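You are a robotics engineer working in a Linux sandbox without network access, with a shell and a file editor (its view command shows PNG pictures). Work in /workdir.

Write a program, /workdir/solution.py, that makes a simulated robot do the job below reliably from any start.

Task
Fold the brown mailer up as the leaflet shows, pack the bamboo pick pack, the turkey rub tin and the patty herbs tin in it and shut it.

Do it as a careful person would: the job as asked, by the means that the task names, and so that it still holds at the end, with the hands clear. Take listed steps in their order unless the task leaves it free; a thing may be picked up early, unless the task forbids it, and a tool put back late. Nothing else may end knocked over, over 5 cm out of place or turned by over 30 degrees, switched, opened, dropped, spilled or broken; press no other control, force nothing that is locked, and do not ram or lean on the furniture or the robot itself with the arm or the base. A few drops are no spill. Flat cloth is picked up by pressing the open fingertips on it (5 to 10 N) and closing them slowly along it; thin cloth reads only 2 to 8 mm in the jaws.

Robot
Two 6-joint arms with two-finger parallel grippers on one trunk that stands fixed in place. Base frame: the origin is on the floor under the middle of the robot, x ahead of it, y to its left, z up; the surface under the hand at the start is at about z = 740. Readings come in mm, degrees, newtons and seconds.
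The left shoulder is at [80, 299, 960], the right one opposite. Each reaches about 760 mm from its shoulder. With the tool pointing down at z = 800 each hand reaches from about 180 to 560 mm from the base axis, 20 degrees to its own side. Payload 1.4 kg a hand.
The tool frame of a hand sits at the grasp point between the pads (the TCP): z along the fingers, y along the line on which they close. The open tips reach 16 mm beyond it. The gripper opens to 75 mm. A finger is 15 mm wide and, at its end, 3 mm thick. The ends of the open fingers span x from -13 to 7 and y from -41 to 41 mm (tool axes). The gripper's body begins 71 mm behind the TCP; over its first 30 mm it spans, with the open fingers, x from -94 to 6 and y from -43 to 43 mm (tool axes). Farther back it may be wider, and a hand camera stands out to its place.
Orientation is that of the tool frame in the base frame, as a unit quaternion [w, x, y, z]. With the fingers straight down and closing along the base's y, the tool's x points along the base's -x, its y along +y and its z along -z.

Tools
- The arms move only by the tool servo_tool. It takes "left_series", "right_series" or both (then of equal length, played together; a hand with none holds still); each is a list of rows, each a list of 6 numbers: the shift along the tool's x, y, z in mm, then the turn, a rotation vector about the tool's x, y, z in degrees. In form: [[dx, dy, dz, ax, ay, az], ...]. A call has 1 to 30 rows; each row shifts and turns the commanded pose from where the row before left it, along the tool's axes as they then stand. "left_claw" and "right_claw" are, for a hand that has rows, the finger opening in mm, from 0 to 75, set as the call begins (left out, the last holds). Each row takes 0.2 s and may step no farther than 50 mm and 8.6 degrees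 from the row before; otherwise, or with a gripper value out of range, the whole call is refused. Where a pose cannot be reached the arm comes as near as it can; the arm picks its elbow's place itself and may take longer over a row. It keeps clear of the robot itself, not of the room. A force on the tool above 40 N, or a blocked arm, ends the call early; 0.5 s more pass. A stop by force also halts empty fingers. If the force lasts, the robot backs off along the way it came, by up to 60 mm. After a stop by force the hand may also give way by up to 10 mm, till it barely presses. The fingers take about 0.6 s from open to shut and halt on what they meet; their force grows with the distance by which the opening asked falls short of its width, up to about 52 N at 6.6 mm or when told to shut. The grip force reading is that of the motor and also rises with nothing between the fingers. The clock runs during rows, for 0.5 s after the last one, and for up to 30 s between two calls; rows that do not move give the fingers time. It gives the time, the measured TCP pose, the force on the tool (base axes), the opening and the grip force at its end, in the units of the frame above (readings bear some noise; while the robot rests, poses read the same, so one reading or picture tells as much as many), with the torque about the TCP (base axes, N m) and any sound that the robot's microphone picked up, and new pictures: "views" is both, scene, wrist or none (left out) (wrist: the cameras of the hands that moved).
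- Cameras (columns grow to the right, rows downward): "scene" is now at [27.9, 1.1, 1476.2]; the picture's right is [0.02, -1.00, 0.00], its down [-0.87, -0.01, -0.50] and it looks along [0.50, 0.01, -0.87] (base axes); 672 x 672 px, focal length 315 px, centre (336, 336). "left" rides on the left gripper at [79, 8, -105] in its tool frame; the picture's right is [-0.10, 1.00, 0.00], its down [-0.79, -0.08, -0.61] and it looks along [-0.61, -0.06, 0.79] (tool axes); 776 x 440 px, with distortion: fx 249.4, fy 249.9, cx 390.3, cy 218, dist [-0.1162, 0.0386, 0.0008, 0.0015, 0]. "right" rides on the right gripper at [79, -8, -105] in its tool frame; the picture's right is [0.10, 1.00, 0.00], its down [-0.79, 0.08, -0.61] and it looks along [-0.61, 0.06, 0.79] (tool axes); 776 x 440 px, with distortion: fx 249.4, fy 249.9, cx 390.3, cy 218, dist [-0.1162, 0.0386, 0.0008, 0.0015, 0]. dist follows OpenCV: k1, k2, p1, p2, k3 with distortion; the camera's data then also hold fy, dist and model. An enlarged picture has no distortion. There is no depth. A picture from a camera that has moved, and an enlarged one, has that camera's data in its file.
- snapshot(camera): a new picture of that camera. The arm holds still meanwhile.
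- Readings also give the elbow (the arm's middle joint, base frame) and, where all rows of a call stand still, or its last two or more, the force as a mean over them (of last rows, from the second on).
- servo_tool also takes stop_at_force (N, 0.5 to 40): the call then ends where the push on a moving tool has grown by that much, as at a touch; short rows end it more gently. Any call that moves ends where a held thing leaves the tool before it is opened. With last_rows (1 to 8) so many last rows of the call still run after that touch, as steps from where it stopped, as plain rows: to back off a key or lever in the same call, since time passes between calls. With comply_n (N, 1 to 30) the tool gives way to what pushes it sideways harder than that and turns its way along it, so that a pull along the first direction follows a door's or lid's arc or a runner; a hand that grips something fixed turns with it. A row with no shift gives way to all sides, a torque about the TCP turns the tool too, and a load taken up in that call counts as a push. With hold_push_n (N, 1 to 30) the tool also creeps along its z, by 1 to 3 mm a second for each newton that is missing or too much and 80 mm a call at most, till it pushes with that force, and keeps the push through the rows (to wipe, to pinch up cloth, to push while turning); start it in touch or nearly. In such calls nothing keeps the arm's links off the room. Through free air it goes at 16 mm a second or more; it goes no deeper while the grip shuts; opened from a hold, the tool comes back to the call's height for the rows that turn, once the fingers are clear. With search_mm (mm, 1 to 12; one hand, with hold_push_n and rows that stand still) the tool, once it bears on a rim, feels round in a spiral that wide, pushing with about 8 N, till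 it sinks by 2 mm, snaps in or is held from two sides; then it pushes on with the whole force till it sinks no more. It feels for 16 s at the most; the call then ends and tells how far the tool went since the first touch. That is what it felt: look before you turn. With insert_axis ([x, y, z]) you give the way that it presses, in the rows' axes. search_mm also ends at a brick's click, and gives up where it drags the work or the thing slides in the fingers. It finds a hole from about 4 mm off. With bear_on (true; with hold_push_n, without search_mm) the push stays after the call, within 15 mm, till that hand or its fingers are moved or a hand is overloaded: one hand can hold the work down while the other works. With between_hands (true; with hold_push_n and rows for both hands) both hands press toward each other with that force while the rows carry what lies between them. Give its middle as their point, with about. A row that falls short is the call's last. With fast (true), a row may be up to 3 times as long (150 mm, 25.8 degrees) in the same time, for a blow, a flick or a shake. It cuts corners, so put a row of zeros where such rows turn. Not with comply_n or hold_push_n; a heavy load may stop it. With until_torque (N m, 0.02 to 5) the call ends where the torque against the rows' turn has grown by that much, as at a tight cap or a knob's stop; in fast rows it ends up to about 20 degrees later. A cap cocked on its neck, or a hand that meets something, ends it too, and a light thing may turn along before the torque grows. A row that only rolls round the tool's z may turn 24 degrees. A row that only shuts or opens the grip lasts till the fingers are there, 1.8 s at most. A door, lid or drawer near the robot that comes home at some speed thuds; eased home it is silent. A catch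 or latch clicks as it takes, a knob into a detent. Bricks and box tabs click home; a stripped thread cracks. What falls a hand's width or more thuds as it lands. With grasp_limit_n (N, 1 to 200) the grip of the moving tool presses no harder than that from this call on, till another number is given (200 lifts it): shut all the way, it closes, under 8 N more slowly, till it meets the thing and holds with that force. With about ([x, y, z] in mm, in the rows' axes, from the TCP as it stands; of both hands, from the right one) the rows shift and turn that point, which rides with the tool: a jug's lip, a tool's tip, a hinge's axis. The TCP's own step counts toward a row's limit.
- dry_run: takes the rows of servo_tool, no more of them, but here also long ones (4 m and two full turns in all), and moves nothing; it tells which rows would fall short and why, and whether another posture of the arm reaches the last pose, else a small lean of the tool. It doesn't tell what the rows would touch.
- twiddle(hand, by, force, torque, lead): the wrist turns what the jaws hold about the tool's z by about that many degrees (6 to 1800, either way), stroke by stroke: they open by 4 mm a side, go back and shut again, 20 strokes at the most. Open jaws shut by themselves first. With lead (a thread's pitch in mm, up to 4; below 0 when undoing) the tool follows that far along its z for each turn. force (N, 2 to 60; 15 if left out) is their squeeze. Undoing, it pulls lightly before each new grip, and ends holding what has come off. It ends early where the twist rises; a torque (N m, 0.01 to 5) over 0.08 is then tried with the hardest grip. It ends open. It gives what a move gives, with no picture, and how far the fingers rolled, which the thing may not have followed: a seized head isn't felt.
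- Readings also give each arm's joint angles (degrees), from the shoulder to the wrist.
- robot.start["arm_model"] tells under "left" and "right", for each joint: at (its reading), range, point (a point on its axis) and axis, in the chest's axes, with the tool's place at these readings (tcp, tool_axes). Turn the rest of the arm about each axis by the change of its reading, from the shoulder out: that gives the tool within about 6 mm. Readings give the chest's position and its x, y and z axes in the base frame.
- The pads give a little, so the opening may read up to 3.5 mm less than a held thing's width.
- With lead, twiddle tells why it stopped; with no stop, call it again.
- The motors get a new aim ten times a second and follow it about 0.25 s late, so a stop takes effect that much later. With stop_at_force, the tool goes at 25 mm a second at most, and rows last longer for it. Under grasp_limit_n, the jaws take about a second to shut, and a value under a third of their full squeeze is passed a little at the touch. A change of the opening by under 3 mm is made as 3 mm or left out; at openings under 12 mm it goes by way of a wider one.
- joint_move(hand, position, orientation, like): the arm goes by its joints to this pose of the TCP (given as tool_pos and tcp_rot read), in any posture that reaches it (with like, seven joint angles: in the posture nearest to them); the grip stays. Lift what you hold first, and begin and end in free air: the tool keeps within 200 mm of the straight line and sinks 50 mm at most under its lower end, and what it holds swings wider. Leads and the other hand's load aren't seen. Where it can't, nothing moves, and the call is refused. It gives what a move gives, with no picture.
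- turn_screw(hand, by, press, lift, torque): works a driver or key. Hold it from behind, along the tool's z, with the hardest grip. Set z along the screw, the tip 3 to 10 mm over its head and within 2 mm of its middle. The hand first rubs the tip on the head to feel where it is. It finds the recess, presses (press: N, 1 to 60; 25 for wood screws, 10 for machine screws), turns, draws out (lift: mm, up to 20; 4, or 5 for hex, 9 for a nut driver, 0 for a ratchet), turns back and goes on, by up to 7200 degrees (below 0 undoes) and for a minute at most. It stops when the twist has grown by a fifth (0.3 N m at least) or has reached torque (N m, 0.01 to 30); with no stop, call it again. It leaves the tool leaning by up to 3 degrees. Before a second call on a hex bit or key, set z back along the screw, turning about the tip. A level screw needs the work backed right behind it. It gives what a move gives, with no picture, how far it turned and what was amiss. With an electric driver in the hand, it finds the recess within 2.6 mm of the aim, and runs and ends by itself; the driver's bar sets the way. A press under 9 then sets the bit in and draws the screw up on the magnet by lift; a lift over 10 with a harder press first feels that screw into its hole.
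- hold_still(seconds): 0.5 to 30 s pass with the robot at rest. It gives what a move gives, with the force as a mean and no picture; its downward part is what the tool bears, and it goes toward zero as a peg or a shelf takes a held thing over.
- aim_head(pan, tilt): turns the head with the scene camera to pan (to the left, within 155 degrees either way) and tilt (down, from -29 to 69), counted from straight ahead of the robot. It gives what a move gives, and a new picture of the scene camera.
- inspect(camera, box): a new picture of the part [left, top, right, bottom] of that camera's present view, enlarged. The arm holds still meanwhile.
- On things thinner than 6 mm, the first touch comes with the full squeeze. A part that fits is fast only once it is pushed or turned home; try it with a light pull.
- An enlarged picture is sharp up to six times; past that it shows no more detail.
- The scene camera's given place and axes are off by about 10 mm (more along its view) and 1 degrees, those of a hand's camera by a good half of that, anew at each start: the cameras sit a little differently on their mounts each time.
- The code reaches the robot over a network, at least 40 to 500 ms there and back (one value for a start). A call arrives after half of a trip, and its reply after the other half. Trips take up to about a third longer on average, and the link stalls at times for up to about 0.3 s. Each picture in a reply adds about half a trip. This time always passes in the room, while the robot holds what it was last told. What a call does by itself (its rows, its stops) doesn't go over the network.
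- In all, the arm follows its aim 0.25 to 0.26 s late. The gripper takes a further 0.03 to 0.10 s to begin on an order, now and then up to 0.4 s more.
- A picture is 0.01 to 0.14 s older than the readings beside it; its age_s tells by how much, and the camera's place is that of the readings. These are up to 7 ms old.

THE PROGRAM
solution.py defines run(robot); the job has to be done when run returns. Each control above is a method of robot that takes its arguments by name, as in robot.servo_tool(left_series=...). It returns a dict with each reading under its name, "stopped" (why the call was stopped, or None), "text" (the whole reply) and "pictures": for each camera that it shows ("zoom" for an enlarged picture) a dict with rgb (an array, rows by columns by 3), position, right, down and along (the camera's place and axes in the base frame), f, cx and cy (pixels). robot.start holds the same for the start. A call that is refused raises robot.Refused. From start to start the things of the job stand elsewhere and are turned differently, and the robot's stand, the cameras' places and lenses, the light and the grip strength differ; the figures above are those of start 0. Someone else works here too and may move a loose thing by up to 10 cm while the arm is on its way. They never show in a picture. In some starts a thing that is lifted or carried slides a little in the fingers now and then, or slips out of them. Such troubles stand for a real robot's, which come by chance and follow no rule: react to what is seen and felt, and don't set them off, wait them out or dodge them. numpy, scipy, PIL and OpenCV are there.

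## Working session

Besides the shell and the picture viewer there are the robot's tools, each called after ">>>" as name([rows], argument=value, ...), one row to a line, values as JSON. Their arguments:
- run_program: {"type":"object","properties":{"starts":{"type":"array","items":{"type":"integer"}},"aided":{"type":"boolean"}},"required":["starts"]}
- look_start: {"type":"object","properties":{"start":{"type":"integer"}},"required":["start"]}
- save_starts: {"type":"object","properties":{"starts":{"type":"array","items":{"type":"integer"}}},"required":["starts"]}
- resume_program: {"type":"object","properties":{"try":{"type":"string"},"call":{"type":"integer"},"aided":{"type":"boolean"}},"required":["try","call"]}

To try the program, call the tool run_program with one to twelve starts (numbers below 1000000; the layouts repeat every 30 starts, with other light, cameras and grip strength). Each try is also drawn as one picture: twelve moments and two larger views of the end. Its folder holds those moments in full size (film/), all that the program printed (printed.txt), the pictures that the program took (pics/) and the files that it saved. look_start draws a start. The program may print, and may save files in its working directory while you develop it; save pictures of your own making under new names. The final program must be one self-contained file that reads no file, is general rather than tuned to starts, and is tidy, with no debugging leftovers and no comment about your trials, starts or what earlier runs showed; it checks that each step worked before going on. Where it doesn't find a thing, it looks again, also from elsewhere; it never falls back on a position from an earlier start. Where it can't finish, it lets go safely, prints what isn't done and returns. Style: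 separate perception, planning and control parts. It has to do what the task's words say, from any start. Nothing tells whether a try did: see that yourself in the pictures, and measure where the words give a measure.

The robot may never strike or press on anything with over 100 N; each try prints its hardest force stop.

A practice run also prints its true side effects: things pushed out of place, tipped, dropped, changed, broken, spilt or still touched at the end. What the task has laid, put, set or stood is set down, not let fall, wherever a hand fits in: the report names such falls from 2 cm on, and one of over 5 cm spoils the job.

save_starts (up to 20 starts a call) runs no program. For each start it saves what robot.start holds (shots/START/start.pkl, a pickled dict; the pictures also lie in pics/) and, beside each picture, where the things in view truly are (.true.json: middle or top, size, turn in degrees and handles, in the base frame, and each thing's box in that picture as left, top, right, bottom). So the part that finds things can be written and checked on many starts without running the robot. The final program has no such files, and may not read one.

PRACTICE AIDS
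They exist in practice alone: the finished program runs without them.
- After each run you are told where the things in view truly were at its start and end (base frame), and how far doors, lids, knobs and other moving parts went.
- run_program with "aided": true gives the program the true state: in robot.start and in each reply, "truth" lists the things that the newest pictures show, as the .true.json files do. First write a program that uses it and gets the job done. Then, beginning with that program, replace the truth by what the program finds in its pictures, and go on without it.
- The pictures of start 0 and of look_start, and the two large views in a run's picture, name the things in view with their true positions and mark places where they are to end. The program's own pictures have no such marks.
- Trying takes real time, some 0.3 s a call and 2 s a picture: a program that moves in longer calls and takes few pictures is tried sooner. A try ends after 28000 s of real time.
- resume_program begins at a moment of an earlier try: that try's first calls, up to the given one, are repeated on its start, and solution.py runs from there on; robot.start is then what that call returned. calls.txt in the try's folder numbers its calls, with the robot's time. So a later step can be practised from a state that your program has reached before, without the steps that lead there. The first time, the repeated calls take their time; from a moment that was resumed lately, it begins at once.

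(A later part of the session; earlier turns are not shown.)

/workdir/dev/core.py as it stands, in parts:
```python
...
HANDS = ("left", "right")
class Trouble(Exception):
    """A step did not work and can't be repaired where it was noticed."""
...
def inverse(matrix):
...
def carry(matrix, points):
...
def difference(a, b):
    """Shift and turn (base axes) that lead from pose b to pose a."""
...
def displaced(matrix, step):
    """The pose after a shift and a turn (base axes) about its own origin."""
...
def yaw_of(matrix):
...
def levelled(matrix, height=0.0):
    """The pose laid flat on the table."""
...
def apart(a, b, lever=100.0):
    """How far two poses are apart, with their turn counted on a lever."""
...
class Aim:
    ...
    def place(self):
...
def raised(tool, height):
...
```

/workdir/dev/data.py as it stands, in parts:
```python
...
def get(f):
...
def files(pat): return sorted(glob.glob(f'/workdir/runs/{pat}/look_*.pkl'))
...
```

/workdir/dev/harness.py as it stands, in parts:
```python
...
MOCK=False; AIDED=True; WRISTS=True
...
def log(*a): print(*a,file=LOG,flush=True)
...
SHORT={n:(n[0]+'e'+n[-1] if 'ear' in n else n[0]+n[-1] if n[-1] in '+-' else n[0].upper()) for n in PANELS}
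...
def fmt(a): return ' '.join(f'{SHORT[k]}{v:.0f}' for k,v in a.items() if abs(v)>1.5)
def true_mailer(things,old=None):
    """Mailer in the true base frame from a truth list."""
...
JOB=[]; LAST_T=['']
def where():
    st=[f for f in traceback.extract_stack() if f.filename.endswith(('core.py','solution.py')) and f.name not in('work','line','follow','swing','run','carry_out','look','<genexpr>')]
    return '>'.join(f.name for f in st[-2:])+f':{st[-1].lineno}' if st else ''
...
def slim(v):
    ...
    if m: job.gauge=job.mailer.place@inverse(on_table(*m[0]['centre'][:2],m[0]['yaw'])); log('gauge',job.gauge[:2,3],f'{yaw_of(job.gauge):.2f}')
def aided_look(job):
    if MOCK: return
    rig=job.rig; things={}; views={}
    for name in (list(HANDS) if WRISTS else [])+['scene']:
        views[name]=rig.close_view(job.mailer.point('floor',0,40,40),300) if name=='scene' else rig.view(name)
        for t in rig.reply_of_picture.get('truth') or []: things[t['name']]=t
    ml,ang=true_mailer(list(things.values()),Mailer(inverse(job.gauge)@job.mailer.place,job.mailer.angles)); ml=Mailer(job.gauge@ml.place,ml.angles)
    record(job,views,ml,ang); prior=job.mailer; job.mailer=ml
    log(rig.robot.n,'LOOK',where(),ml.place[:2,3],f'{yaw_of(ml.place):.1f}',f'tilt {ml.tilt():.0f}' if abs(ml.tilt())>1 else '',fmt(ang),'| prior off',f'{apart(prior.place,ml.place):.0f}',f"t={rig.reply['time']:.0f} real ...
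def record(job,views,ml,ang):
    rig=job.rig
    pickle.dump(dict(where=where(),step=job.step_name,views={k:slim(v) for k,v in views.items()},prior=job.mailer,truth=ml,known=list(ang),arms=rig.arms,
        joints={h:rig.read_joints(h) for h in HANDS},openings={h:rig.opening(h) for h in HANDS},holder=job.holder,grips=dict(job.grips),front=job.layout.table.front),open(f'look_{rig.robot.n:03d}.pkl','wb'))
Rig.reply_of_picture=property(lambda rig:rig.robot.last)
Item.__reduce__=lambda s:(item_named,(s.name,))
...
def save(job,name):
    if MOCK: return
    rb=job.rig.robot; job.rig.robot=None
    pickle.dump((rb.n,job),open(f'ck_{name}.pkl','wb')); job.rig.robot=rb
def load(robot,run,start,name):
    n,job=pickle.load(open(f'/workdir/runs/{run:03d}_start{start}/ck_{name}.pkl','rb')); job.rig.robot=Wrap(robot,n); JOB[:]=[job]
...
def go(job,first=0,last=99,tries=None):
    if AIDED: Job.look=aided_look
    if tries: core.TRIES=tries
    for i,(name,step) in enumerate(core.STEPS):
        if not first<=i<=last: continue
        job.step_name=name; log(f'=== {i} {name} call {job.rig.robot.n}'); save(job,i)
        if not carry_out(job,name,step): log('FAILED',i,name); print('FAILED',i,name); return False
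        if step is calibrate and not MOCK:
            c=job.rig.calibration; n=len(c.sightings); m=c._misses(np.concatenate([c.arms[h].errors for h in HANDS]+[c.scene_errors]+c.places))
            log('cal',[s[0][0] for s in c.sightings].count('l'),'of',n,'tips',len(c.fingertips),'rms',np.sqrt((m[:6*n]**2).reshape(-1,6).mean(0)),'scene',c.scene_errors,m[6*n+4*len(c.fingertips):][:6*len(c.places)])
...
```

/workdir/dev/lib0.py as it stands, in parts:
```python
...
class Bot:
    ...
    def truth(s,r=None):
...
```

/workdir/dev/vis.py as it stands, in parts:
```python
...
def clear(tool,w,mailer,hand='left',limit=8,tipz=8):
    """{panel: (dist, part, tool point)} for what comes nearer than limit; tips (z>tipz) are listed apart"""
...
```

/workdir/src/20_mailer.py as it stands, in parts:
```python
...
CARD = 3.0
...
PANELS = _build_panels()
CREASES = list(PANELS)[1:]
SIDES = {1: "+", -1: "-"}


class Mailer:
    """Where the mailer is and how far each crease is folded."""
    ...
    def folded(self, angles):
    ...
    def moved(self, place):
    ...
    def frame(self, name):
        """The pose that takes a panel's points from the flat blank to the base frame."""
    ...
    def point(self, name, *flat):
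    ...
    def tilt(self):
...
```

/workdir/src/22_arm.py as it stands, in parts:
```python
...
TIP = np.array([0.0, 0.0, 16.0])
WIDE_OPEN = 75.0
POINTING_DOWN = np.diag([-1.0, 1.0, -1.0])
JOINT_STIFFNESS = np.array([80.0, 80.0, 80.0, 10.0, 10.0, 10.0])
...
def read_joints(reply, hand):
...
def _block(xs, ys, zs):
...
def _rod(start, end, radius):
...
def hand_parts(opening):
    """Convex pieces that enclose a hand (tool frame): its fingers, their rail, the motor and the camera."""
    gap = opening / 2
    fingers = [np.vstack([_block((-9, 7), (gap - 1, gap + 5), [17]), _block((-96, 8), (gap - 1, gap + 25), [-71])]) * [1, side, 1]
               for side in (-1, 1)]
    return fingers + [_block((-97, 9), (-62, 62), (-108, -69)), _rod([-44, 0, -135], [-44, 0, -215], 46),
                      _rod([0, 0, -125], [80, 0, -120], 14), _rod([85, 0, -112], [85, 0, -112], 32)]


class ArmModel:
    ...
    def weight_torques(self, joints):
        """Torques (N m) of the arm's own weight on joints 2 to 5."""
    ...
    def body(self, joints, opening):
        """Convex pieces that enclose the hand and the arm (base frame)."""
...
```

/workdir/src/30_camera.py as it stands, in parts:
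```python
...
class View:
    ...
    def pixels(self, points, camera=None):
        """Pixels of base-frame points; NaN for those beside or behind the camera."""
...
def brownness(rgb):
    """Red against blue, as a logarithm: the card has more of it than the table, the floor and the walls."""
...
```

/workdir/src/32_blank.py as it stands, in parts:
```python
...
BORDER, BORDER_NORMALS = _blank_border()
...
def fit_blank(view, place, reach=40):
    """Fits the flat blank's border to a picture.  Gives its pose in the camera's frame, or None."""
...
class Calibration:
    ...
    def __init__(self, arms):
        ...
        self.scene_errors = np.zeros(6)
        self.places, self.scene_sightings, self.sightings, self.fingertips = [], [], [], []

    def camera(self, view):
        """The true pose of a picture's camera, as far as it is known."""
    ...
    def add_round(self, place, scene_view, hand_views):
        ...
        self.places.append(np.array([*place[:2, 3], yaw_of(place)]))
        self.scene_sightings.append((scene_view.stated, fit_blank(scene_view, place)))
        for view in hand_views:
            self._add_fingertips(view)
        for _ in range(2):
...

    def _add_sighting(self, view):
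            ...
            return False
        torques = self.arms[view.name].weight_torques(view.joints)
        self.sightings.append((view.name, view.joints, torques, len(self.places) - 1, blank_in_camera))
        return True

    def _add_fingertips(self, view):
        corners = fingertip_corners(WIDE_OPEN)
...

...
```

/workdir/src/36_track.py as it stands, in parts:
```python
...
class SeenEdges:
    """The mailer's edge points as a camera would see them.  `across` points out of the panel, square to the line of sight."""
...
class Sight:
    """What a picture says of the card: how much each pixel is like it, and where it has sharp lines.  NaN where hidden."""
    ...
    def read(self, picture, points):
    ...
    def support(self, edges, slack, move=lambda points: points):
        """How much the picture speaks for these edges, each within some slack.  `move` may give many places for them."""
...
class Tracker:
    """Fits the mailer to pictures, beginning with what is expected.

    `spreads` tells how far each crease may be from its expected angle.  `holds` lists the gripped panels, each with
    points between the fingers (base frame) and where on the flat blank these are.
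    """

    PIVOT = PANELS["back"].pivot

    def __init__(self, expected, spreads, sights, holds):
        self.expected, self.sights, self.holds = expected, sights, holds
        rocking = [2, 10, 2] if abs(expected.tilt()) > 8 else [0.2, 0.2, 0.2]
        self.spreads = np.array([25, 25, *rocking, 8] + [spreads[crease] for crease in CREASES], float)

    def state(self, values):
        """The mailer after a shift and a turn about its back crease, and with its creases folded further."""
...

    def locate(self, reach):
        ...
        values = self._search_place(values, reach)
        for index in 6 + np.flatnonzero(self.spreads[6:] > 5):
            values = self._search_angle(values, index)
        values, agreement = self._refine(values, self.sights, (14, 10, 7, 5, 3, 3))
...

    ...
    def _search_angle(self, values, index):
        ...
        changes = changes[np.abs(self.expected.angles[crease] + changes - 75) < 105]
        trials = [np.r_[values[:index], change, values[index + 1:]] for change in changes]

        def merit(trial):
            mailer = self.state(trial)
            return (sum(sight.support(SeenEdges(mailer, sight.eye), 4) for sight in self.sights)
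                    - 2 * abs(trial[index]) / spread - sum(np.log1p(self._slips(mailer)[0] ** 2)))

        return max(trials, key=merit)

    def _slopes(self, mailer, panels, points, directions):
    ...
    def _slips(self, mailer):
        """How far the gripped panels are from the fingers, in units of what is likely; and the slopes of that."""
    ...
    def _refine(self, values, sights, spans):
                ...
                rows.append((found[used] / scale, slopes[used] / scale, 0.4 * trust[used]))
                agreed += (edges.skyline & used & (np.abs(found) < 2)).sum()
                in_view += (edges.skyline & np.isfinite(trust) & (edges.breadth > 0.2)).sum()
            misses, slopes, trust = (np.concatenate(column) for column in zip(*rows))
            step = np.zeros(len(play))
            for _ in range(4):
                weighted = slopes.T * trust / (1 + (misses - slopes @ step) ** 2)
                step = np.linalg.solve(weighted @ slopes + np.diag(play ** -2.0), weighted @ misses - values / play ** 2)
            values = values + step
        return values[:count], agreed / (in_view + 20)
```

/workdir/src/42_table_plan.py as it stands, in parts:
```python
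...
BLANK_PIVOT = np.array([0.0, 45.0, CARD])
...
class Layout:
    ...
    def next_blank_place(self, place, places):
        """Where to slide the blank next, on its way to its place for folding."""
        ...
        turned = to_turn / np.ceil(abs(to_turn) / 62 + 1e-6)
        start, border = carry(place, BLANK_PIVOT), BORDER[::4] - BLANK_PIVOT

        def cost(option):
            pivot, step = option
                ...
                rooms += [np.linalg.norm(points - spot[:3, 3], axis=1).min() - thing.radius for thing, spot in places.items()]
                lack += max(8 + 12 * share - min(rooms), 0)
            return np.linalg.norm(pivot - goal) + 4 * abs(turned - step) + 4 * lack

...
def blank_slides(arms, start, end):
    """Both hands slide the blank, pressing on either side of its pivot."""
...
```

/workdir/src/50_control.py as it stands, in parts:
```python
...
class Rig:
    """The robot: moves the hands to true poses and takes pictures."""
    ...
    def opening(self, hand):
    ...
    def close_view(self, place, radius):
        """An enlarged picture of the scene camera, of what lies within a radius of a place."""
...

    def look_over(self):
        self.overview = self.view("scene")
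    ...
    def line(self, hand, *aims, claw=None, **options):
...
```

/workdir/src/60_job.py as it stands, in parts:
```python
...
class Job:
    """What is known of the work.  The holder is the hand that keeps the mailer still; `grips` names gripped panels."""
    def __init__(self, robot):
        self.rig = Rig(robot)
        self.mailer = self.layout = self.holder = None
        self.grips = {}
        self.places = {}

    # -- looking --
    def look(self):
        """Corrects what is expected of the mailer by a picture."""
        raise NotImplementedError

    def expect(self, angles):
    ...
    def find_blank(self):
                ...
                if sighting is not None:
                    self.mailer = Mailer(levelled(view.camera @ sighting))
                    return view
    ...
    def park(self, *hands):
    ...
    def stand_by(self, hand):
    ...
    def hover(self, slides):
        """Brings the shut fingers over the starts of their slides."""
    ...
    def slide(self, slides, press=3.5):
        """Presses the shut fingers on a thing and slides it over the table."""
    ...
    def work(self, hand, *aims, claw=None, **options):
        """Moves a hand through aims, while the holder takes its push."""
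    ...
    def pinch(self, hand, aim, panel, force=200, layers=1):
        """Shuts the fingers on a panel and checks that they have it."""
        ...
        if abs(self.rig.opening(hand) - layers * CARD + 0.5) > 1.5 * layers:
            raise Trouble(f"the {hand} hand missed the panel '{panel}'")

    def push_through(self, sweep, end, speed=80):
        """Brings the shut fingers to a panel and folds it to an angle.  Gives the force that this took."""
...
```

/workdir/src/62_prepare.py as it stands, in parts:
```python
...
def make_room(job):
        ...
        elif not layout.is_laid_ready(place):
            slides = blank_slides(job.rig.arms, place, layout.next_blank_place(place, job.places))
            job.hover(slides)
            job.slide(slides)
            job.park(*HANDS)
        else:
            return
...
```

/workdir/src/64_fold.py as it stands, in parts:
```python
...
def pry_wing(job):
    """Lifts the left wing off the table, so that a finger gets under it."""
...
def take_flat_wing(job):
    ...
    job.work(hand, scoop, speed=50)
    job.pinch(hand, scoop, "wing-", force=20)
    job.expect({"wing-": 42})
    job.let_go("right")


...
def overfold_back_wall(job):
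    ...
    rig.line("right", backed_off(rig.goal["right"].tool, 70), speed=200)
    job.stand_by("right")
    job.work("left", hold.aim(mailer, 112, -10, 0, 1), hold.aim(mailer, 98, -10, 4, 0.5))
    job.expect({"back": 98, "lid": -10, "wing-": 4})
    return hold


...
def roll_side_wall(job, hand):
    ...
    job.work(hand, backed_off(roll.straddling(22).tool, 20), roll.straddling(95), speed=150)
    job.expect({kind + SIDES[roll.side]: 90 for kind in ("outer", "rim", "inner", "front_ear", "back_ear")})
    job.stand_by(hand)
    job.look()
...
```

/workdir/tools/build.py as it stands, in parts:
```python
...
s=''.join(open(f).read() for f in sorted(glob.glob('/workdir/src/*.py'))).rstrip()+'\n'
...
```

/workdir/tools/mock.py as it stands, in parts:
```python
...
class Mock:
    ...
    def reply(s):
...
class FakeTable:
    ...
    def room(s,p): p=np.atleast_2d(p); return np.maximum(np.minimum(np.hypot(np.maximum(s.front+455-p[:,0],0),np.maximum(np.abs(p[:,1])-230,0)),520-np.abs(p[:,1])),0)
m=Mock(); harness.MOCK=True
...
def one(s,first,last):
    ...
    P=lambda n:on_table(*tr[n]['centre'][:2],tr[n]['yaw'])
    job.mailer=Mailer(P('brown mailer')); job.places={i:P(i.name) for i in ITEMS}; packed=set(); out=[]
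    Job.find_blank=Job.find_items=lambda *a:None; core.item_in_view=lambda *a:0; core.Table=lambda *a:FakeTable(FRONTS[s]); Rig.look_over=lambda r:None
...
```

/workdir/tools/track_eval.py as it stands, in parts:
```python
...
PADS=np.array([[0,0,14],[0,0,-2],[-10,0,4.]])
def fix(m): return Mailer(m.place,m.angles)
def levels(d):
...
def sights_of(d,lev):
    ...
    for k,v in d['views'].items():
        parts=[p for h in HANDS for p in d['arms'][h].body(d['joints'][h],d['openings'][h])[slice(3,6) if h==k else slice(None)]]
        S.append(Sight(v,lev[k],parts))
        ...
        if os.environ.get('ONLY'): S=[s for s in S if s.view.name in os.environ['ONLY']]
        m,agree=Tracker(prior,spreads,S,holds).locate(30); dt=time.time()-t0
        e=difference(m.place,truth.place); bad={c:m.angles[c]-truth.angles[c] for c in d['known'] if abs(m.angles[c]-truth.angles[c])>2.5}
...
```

```bash
cd /workdir && cat > tools/sub.py <<'E'
"""from sub import sub; sub(file, old, new)"""
def sub(p,*pairs):
    p='/workdir/'+p; s=open(p).read()
    for a,b in zip(pairs[::2],pairs[1::2]):
        assert s.count(a)==1,(p,s.count(a),a[:80]); s=s.replace(a,b)
    open(p,'w').write(s)
E
cd tools && python3 - <<'E'
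from sub import sub
sub('src/36_track.py','''                agreed += (edges.skyline & used & (np.abs(found) < 2)).sum()
                in_view += (edges.skyline & np.isfinite(trust) & (edges.breadth > 0.2)).sum()
''','''                clear = edges.skyline & np.isfinite(trust) & (edges.breadth > 0.2)
                agreed, in_view = agreed + (clear & used & (np.abs(found) < 2)).sum(), in_view + clear.sum()
''')
sub('src/32_blank.py','''        self.places, self.scene_sightings, self.sightings, self.fingertips = [], [], [], []
''','''        self.places, self.scene_sightings, self.sightings, self.fingertips = [], [], [], []
        self.card_brownness = {camera: [] for camera in ("scene", *HANDS)}
''','''        self.scene_sightings.append((scene_view.stated, fit_blank(scene_view, place)))
''','''        self.scene_sightings.append((scene_view.stated, fit_blank(scene_view, place)))
        self._add_colour(scene_view, self.scene_sightings[-1][1])
''','''        torques = self.arms[view.name].weight_torques(view.joints)
''','''        self._add_colour(view, blank_in_camera)
        torques = self.arms[view.name].weight_torques(view.joints)
''','''    def _add_fingertips(self, view):''','''    def _add_colour(self, view, blank_in_camera):
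        colours = view.colours(view.pixels(carry(view.camera @ blank_in_camera, BORDER - 12 * BORDER_NORMALS)))
        self.card_brownness[view.name].append(np.nanpercentile(brownness(colours), 60))

    def _add_fingertips(self, view):''')
sub('src/50_control.py','''    def look_over(self):''','''    def sight(self, view):
        """Prepares a picture for the tracker; the arms hide part of it."""
        obstacles = []
        for hand in HANDS:
            parts = self.arms[hand].body(self.read_joints(hand), self.opening(hand))
            obstacles += parts[:3] if hand == view.name else parts
        return Sight(view, np.median(self.calibration.card_brownness[view.name]), obstacles)

    def look_over(self):''')
sub('src/22_arm.py','''        return [_rod(points[1], points[2], 62), _rod(points[2], wrist[0], 58), _rod(wrist[0], wrist[1], 62)] + \\
               [carry(tool, part) for part in hand_parts(opening)]''','''        links = [_rod(points[1], points[2], 62), _rod(points[2], wrist[0], 58), _rod(wrist[0], wrist[1], 62)]
        return [carry(tool, part) for part in hand_parts(opening)] + links''',
'''WIDE_OPEN = 75.0
''','''PADS = np.array([[0.0, 0.0, 14.0], [0.0, 0.0, -2.0], [-10.0, 0.0, 4.0]])
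WIDE_OPEN = 75.0
''','''_block((-96, 8), (gap - 1, gap + 25), [-71])]) * [1, side, 1]
               for side in (-1, 1)]
    return fingers + [_block((-97, 9), (-62, 62), (-108, -69))''','''_block((-96, 8), (gap - 1, gap + 29), [-71])]) * [1, side, 1]
               for side in (-1, 1)]
    return fingers + [_block((-97, 9), (-56, 56), (-108, -69))''')
sub('src/60_job.py','''        self.mailer = self.layout = self.holder = None
        self.grips = {}
        self.places = {}
''','''        self.mailer = self.seen = self.layout = self.holder = None
        self.grips, self.seats, self.places = {}, {}, {}
        self.latched = set()
''','''        """Corrects what is expected of the mailer by a picture."""
        raise NotImplementedError
''','''        """Corrects what is expected of the mailer by pictures of all cameras.  If they disagree with it, it looks wider."""
        rig, expected = self.rig, self.mailer
        held = {hand: panel for hand, panel in self.grips.items() if panel in PANELS}
        for hand, panel in held.items():
            if rig.opening(hand) < 1:
                raise Trouble(f"the panel '{panel}' has slipped from the {hand} hand")
        holds = [(panel, rig.point(hand, PADS), self.seats[hand]) for hand, panel in held.items()]
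        sights = [rig.sight(rig.view(hand)) for hand in HANDS]
        for reach, doubt in ((30, 3), (110, 3), (60, 30)):
            scene = rig.sight(rig.close_view(expected.point("floor", 0, 40, 40), 270 + reach))
            mailer, agreement = Tracker(expected, self._spreads(doubt), sights + [scene], holds).locate(reach)
            if agreement > 0.6:
                self.mailer = self.seen = mailer
                for hand in held:
                    self._note_seat(hand)
                return
        raise Trouble("the mailer is not seen as it should be")

    def _spreads(self, least):
        """How far each crease may be from its expected angle: the farther, the more it is expected to have moved."""
        changes = {crease: abs(self.mailer.angles[crease] - self.seen.angles[crease]) for crease in CREASES}
        return {crease: 0.3 if crease in self.latched else max(least, (10 + 0.4 * change) * (change > 0))
                for crease, change in changes.items()}

    def _note_seat(self, hand):
        """Notes where on the flat blank a hand grips."""
        pads = carry(inverse(self.mailer.frame(self.grips[hand])), self.rig.point(hand, PADS))
        self.seats[hand] = pads * [1, 1, 0] + [0, 0, CARD / 2]
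''','''                    self.mailer = Mailer(levelled(view.camera @ sighting))''','''                    self.mailer = self.seen = Mailer(levelled(view.camera @ sighting))''',
'''            raise Trouble(f"the {hand} hand missed the panel '{panel}'")
''','''            raise Trouble(f"the {hand} hand missed the panel '{panel}'")
        self._note_seat(hand)
''')
sub('src/64_fold.py','''    for _ in range(4):
        pry_wing(job)
        job.look()
        if job.mailer.angles["wing-"] > 10:
            break
        job.work(hand, raised(rig.goal[hand].tool, 30))
    else:
        raise Trouble("the wing could not be lifted")
''','''    for _ in range(4):
        pry_wing(job)
        job.look()
        if job.mailer.angles["wing-"] > 10:
            break
        job.work(hand, raised(rig.goal[hand].tool, 30))
    else:
        raise Trouble("the wing could not be lifted")
''','''    job.pinch(hand, scoop, "wing-", force=20)
    job.expect({"wing-": 42})
''','''    job.expect({"wing-": 42})
    job.pinch(hand, scoop, "wing-", force=20)
''','''    job.expect({kind + SIDES[roll.side]: 90 for kind in ("outer", "rim", "inner", "front_ear", "back_ear")})
''','''    locked = {kind + SIDES[roll.side]: angle for kind, angle in DOUBLE_WALL.items()}
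    job.expect(locked)
    if latched:
        job.latched.update(locked)
''')
sub('src/20_mailer.py','''SIDES = {1: "+", -1: "-"}
''','''SIDES = {1: "+", -1: "-"}
DOUBLE_WALL = {"outer": 90, "rim": 80, "inner": 99, "front_ear": 90, "back_ear": 90}
''')
sub('src/68_shut.py','''    job.stand_by("right")
    job.look()
    mailer = job.mailer
    rig.line("left", *[lid_press''','''    job.stand_by("right")
    job.expect({"wing+": 102})
    job.look()
    mailer = job.mailer
    rig.line("left", *[lid_press''')
sub('src/42_table_plan.py','''        start, border = carry(place, BLANK_PIVOT), BORDER[::4] - BLANK_PIVOT
''','''        start, border = carry(place, BLANK_PIVOT), BORDER[::4] - BLANK_PIVOT
        enough = min(20, self.table.room(carry(self.flat, BORDER)).min() - 1)
''','''max(8 + 12 * share - min(rooms), 0)''','''max((0.4 + 0.6 * share) * enough - min(rooms), 0)''')
sub('src/62_prepare.py','''            slides = blank_slides(job.rig.arms, place, layout.next_blank_place(place, job.places))
            job.hover(slides)
            job.slide(slides)
            job.park(*HANDS)
''','''            goal = layout.next_blank_place(place, job.places)
            job.hover(blank_slides(job.rig.arms, place, goal))
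            job.look()
            if apart(job.mailer.place, place) < 15:
                job.slide(blank_slides(job.rig.arms, place, goal))
            job.park(*HANDS)
''')
sub('dev/harness.py','''def aided_look(job):
    if MOCK: return
    rig=job.rig; things={}; views={}
    for name in (list(HANDS) if WRISTS else [])+['scene']:
        views[name]=rig.close_view(job.mailer.point('floor',0,40,40),300) if name=='scene' else rig.view(name)
        for t in rig.reply_of_picture.get('truth') or []: things[t['name']]=t
    ml,ang=true_mailer(list(things.values()),Mailer(inverse(job.gauge)@job.mailer.place,job.mailer.angles)); ml=Mailer(job.gauge@ml.place,ml.angles)
    record(job,views,ml,ang); prior=job.mailer; job.mailer=ml
    log(rig.robot.n,'LOOK',where(),ml.place[:2,3],f'{yaw_of(ml.place):.1f}',f'tilt {ml.tilt():.0f}' if abs(ml.tilt())>1 else '',fmt(ang),'| prior off',f'{apart(prior.place,ml.place):.0f}',f"t={rig.reply['time']:.0f} real={time.time()-T0:.0f}")
def record(job,views,ml,ang):
    rig=job.rig
    pickle.dump(dict(where=where(),step=job.step_name,views={k:slim(v) for k,v in views.items()},prior=job.mailer,truth=ml,known=list(ang),arms=rig.arms,
        joints={h:rig.read_joints(h) for h in HANDS},openings={h:rig.opening(h) for h in HANDS},holder=job.holder,grips=dict(job.grips),front=job.layout.table.front),open(f'look_{rig.robot.n:03d}.pkl','wb'))
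''','''THINGS={}; view0=Rig.view; locate0=Tracker.locate; look0=Job.look
def view(rig,*a,**k):
    v=view0(rig,*a,**k); THINGS.update({t['name']:t for t in rig.robot.last.get('truth') or []}); return v
Rig.view=view
def look(job,*a,**k):
    if MOCK: job.seen=job.mailer; return
    THINGS.clear(); look0(job,*a,**k)
Job.look=look
def locate(tr,reach):
    t0=time.time(); m,agree=locate0(tr,reach); job=JOB[0]; rig=job.rig; ml,ang,err=m,{},''
    if THINGS and hasattr(job,'gauge'):
        ml,ang=true_mailer(list(THINGS.values()),Mailer(inverse(job.gauge)@m.place,m.angles)); ml=Mailer(job.gauge@ml.place,ml.angles)
        e=difference(m.place,ml.place); err=' '.join(f'{SHORT[c]}{m.angles[c]-ml.angles[c]:+.0f}' for c in ang if abs(m.angles[c]-ml.angles[c])>4)
        if np.linalg.norm(e[:2])>3 or abs(e[5])>1.2 or abs(m.tilt()-ml.tilt())>2: err+=f' {e}'
    pickle.dump(dict(where=where(),step=job.step_name,views={s.view.name:slim(s.view) for s in tr.sights},prior=tr.expected,truth=ml,known=list(ang),arms=rig.arms,holds=tr.holds,
        spreads=dict(zip(CREASES,tr.spreads[6:])),levels={k:np.median(v) for k,v in rig.calibration.card_brownness.items()},
        joints={h:rig.read_joints(h) for h in HANDS},openings={h:rig.opening(h) for h in HANDS},holder=job.holder,grips=dict(job.grips)),open(f'look_{rig.robot.n:03d}.pkl','wb'))
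    log(rig.robot.n,'LOOK',where(),m.place[:2,3],f'{yaw_of(m.place):.1f}',f'tilt {m.tilt():.0f}' if abs(m.tilt())>1 else '',fmt({c:a for c,a in m.angles.items() if abs(a)>4 and c not in job.latched}),
        f'| off {apart(tr.expected.place,m.place):.0f} a{agree:.2f}',f'ERR {err}' if err else '',f"t={rig.reply['time']:.0f} real={time.time()-T0:.0f}")
    return m,agree
Tracker.locate=locate
''','''    if AIDED: Job.look=aided_look
''','','''    rb=job.rig.robot; job.rig.robot=None
''','''    rb=job.rig.robot; job.rig.robot=None
    for v,_,_ in job.rig.calibration.fingertips: v.raw=v.rgb=None
''',"""'look','<genexpr>')""","""'look','locate','<genexpr>')""")
sub('tools/track_eval.py',"[slice(3,6) if h==k else slice(None)]","[slice(0,3) if h==k else slice(None)]")
sub('tools/mock.py',"job.mailer=Mailer(P('brown mailer'))","job.mailer=job.seen=Mailer(P('brown mailer'))")
E
cd .. && python3 tools/build.py && time python3 tools/mock.py 0,5,8,28 0 12
```

```text
0 557 s 284 calls cal12 i[ 325. -416.] i[325. 388.] B[349.  36.]-144 B[315.   0.]-90 B[330.   0.]-90 cal14
5 570 s 290 calls cal12 i[ 325. -416.] i[325. 388.] i[510. 388.] B[342.  31.]-134 B[315.   0.]-90 B[330.   0.]-90 cal14
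8 523 s 268 calls cal13 i[ 455. -416.] B[330.   0.]-90 cal14
28 539 s 272 calls cal9 i[510. 388.] i[325. 388.] B[399. -27.]-54 B[390.   0.]-90 cal14
real	0m12.385s
user	0m12.540s
sys	0m0.040s
```

```bash
cd /workdir && cat > tools/track_stress.py <<'E'
"""wrong priors: place moved, or the last fold did not happen"""
import sys; sys.path.insert(0,'/workdir/tools')
from track_eval import *
rng=np.random.default_rng(0); fs=files(sys.argv[1]); lev=levels(get(fs[0])); out=[]
for i,f in list(enumerate(fs))[::2]:
    d=get(f); truth=fix(d['truth']); S=sights_of(d,d.get('levels') or lev); sp=dict.fromkeys(CREASES,3)
    a=rng.uniform(0,360); prior=truth.moved(displaced(truth.place,np.array([95*cos(a),95*sin(a),0,0,0,rng.uniform(-20,20)])))
    r=[]
    for reach in (30,110):
        m,ag=Tracker(prior,sp,S,[]).locate(reach); r.append(f'{apart(m.place,truth.place):.0f}/{ag:.2f}')
    nxt=fix(pickle.load(open(fs[min(i+1,len(fs)-1)],'rb'))['truth']); ch={c:nxt.angles[c] for c in CREASES if abs(nxt.angles[c]-truth.angles[c])>12}
    if ch:
        sp.update({c:10+.4*abs(ch[c]-truth.angles[c]) for c in ch}); m,ag=Tracker(truth.folded(ch),sp,S,[]).locate(30)
        r.append(' '.join(f'{SHORT[c]}{ch[c]:.0f}>{m.angles[c]:.0f}({truth.angles[c]:.0f})' for c in ch)+f' {apart(m.place,truth.place):.0f}/{ag:.2f}')
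    print(f[-7:-4],*r)
E
python3 tools/track_stress.py 060_start14 > /tmp/s14.txt & cd /workdir; python3 tools/track_stress.py 060_start16 > /tmp/s16.txt; wait; cat /tmp/s14.txt /tmp/s16.txt
```

```text
Traceback (most recent call last):
  File "/workdir/tools/track_stress.py", line 10, in <module>
    m,ag=Tracker(prior,sp,S,[]).locate(reach); r.append(f'{apart(m.place,truth.place):.0f}/{ag:.2f}')
         ~~~~~~~~~~~~~~~~~~~~~~~~~~~~~^^^^^^^
  File "/workdir/dev/harness.py", line 83, in locate
    t0=time.time(); m,agree=locate0(tr,reach); job=JOB[0]; rig=job.rig; ml,ang,err=m,{},''
                                                   ~~~^^^
IndexError: list index out of range
Traceback (most recent call last):
  File "/workdir/tools/track_stress.py", line 10, in <module>
    m,ag=Tracker(prior,sp,S,[]).locate(reach); r.append(f'{apart(m.place,truth.place):.0f}/{ag:.2f}')
         ~~~~~~~~~~~~~~~~~~~~~~~~~~~~~^^^^^^^
  File "/workdir/dev/harness.py", line 83, in locate
    t0=time.time(); m,agree=locate0(tr,reach); job=JOB[0]; rig=job.rig; ml,ang,err=m,{},''
                                                   ~~~^^^
IndexError: list index out of range
```

```bash
cd /workdir && echo "core.Tracker.locate=harness.locate0" >> dev/data.py; python3 tools/track_stress.py 060_start14 > /tmp/s14.txt & cd /workdir; sleep 1; python3 tools/track_stress.py 060_start16 > /tmp/s16.txt; wait; cat /tmp/s14.txt /tmp/s16.txt
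```

```text
117 93/0.07 1/0.86
126 93/0.14 1/0.85
145 95/0.14 1/0.86 w-41>27(27) 1/0.86
163 102/0.11 2/0.83 B136>1(0) w--10>41(41) 2/0.83
183 82/0.14 45/0.26 F80>-0(0) be+-17>-15(0) 2/0.85
201 135/0.04 2/0.88 be-82>-17(-6) 2/0.89
222 110/0.12 2/0.89 fe+81>1(0) 2/0.89
239 82/0.18 2/0.90 o+17>1(1) 2/0.90
256 41/0.18 1/0.89 o+90>17(17) r+90>112(-0) i+99>149(0) 2/0.79
287 14/0.41 1/0.88 o-90>107(17) r-90>71(-0) i-99>122(-0) 1/0.83
311 61/0.14 1/0.94
337 28/0.27 1/0.93
354 57/0.15 1/0.90
371 82/0.11 1/0.93
396 44/0.23 1/0.93
409 59/0.22 1/0.82 w+172>2(0) 1/0.83
431 73/0.15 1/0.76 L52>9(9) 1/0.75
441 72/0.10 1/0.80 L66>50(52) T105>6(-0) 1/0.79
457 60/0.10 1/0.76 L90>90(66) T90>86(104) 1/0.78
232 50/0.09 1/0.94
241 93/0.16 1/0.94
264 88/0.16 1/0.92 w-41>15(16) 1/0.93
279 87/0.14 1/0.88 B136>0(0) w--6>41(41) 1/0.87
299 83/0.14 36/0.31 F79>-1(0) be+-16>-10(0) 2/0.87
317 124/0.06 2/0.90 be-82>-16(-8) 2/0.89
339 106/0.10 1/0.90 fe+83>1(0) 1/0.90
356 79/0.09 1/0.91 o+17>-0(0) 1/0.91
373 30/0.20 1/0.88 o+90>17(17) r+90>87(-0) i+99>96(0) 2/0.75
406 17/0.38 1/0.92 o-90>14(17) r-90>85(-0) i-99>99(-0) 2/0.82
430 58/0.13 2/0.90
459 31/0.26 2/0.90
478 46/0.15 3/0.86
497 77/0.10 2/0.90
516 46/0.27 3/0.87
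533 42/0.26 2/0.87 L10>-12(-13) 2/0.87
549 102/0.13 1/0.80 w-172>2(2) 1/0.79
565 84/0.10 1/0.83 w-102>102(172) 2/0.82
579 93/0.17 2/0.82 w+103>103(172) 2/0.84
593 74/0.12 3/0.88
```

```bash
cd /workdir/tools && python3 - <<'E'
from sub import sub
sub('src/36_track.py','''    `spreads` tells how far each crease may be from its expected angle.  `holds` lists the gripped panels, each with
    points between the fingers (base frame) and where on the flat blank these are.
    """

    PIVOT = PANELS["back"].pivot

    def __init__(self, expected, spreads, sights, holds):
        self.expected, self.sights, self.holds = expected, sights, holds
        rocking = [2, 10, 2] if abs(expected.tilt()) > 8 else [0.2, 0.2, 0.2]
        self.spreads = np.array([25, 25, *rocking, 8] + [spreads[crease] for crease in CREASES], float)
''','''    A crease is the less sure, the more it is expected to have moved since it was last seen; `doubts` holds the least
    spread for each.  `holds` lists the gripped panels, each with points between the fingers (base frame) and where on
    the flat blank these are.
    """

    PIVOT = PANELS["back"].pivot

    def __init__(self, expected, seen, doubts, sights, holds):
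        self.expected, self.sights, self.holds = expected, sights, holds
        self.changes = np.array([expected.angles[crease] - seen.angles[crease] for crease in CREASES])
        rocking = [2, 10, 2] if abs(expected.tilt()) > 8 else [0.2, 0.2, 0.2]
        folding = np.maximum([doubts[crease] for crease in CREASES], (10 + 0.4 * np.abs(self.changes)) * (self.changes != 0))
        self.spreads = np.r_[25, 25, rocking, 8, folding]
''','''        for index in 6 + np.flatnonzero(self.spreads[6:] > 5):
''','''        if np.abs(self.changes).max() > 20:
            values = max([values] + [np.r_[values[:6], -share * self.changes] for share in np.linspace(0, 1, 21)], key=self._merit)
        for index in 6 + np.flatnonzero(self.spreads[6:] > 5):
''','''        trials = [np.r_[values[:index], change, values[index + 1:]] for change in changes]

        def merit(trial):
            mailer = self.state(trial)
            return (sum(sight.support(SeenEdges(mailer, sight.eye), 4) for sight in self.sights)
                    - 2 * abs(trial[index]) / spread - sum(np.log1p(self._slips(mailer)[0] ** 2)))

        return max(trials, key=merit)
''','''        return max([values] + [np.r_[values[:index], change, values[index + 1:]] for change in changes], key=self._merit)

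    def _merit(self, values):
        mailer = self.state(values)
        return (sum(sight.support(SeenEdges(mailer, sight.eye), 4) for sight in self.sights)
                - 2 * np.abs(values / self.spreads)[6:].sum() - np.log1p(self._slips(mailer)[0] ** 2).sum())
''')
sub('src/60_job.py','''            mailer, agreement = Tracker(expected, self._spreads(doubt), sights + [scene], holds).locate(reach)
''','''            doubts = {crease: 0.3 if crease in self.latched else doubt for crease in CREASES}
            mailer, agreement = Tracker(expected, self.seen, doubts, sights + [scene], holds).locate(reach)
''','''    def _spreads(self, least):
        """How far each crease may be from its expected angle: the farther, the more it is expected to have moved."""
        changes = {crease: abs(self.mailer.angles[crease] - self.seen.angles[crease]) for crease in CREASES}
        return {crease: 0.3 if crease in self.latched else max(least, (10 + 0.4 * change) * (change > 0))
                for crease, change in changes.items()}

''','')
sub('src/64_fold.py','''    if latched:
        job.latched.update(locked)
''','''    if latched:
        job.latched.update(locked)
        job.seen = job.mailer
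''')
sub('dev/harness.py',"spreads=dict(zip(CREASES,tr.spreads[6:])),","spreads=dict(zip(CREASES,tr.spreads[6:])),seen=job.seen,")
sub('tools/track_stress.py',"m,ag=Tracker(prior,sp,S,[])","m,ag=Tracker(prior,prior,sp,S,[])","sp.update({c:10+.4*abs(ch[c]-truth.angles[c]) for c in ch}); m,ag=Tracker(truth.folded(ch),sp,S,[])","m,ag=Tracker(truth.folded(ch),truth.folded({c:truth.angles[c]-5 for c in ch}),sp,S,[])","for reach in (30,110):","for reach in (30,110)*int(os.environ.get('MOVE',0)):")
sub('tools/track_eval.py',"Tracker(prior,spreads,S,holds)","Tracker(prior,d.get('seen',prior),spreads,S,holds)")
E
cd .. && python3 tools/build.py; python3 tools/track_stress.py 060_start14 | grep '>' | tr '\n' '|'; python3 tools/mock.py 3 0 12; cat solution.py
```

```text
145 w-41>27(27) 1/0.86|163 B136>1(0) w--10>41(41) 2/0.83|183 F80>0(0) be+-17>-15(0) 2/0.84|201 be-82>-17(-6) 2/0.88|222 fe+81>1(0) 2/0.89|239 o+17>1(1) 2/0.90|256 o+90>17(17) r+90>2(-0) i+99>-7(0) 2/0.87|287 o-90>15(17) r-90>7(-0) i-99>-4(-0) 1/0.89|409 w+172>2(0) 1/0.83|431 L52>9(9) 1/0.75|441 L66>50(52) T105>6(-0) 1/0.79|457 L90>90(66) T90>86(104) 1/0.79|3 534 s 274 calls cal13 i[ 455. -416.] i[510. 388.] B[420.   0.]-90 cal14
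import sys; sys.path.insert(0,'/workdir/dev')
from harness import *
@quiet
def run(robot):
    go(new_job(robot),tries=2)
```

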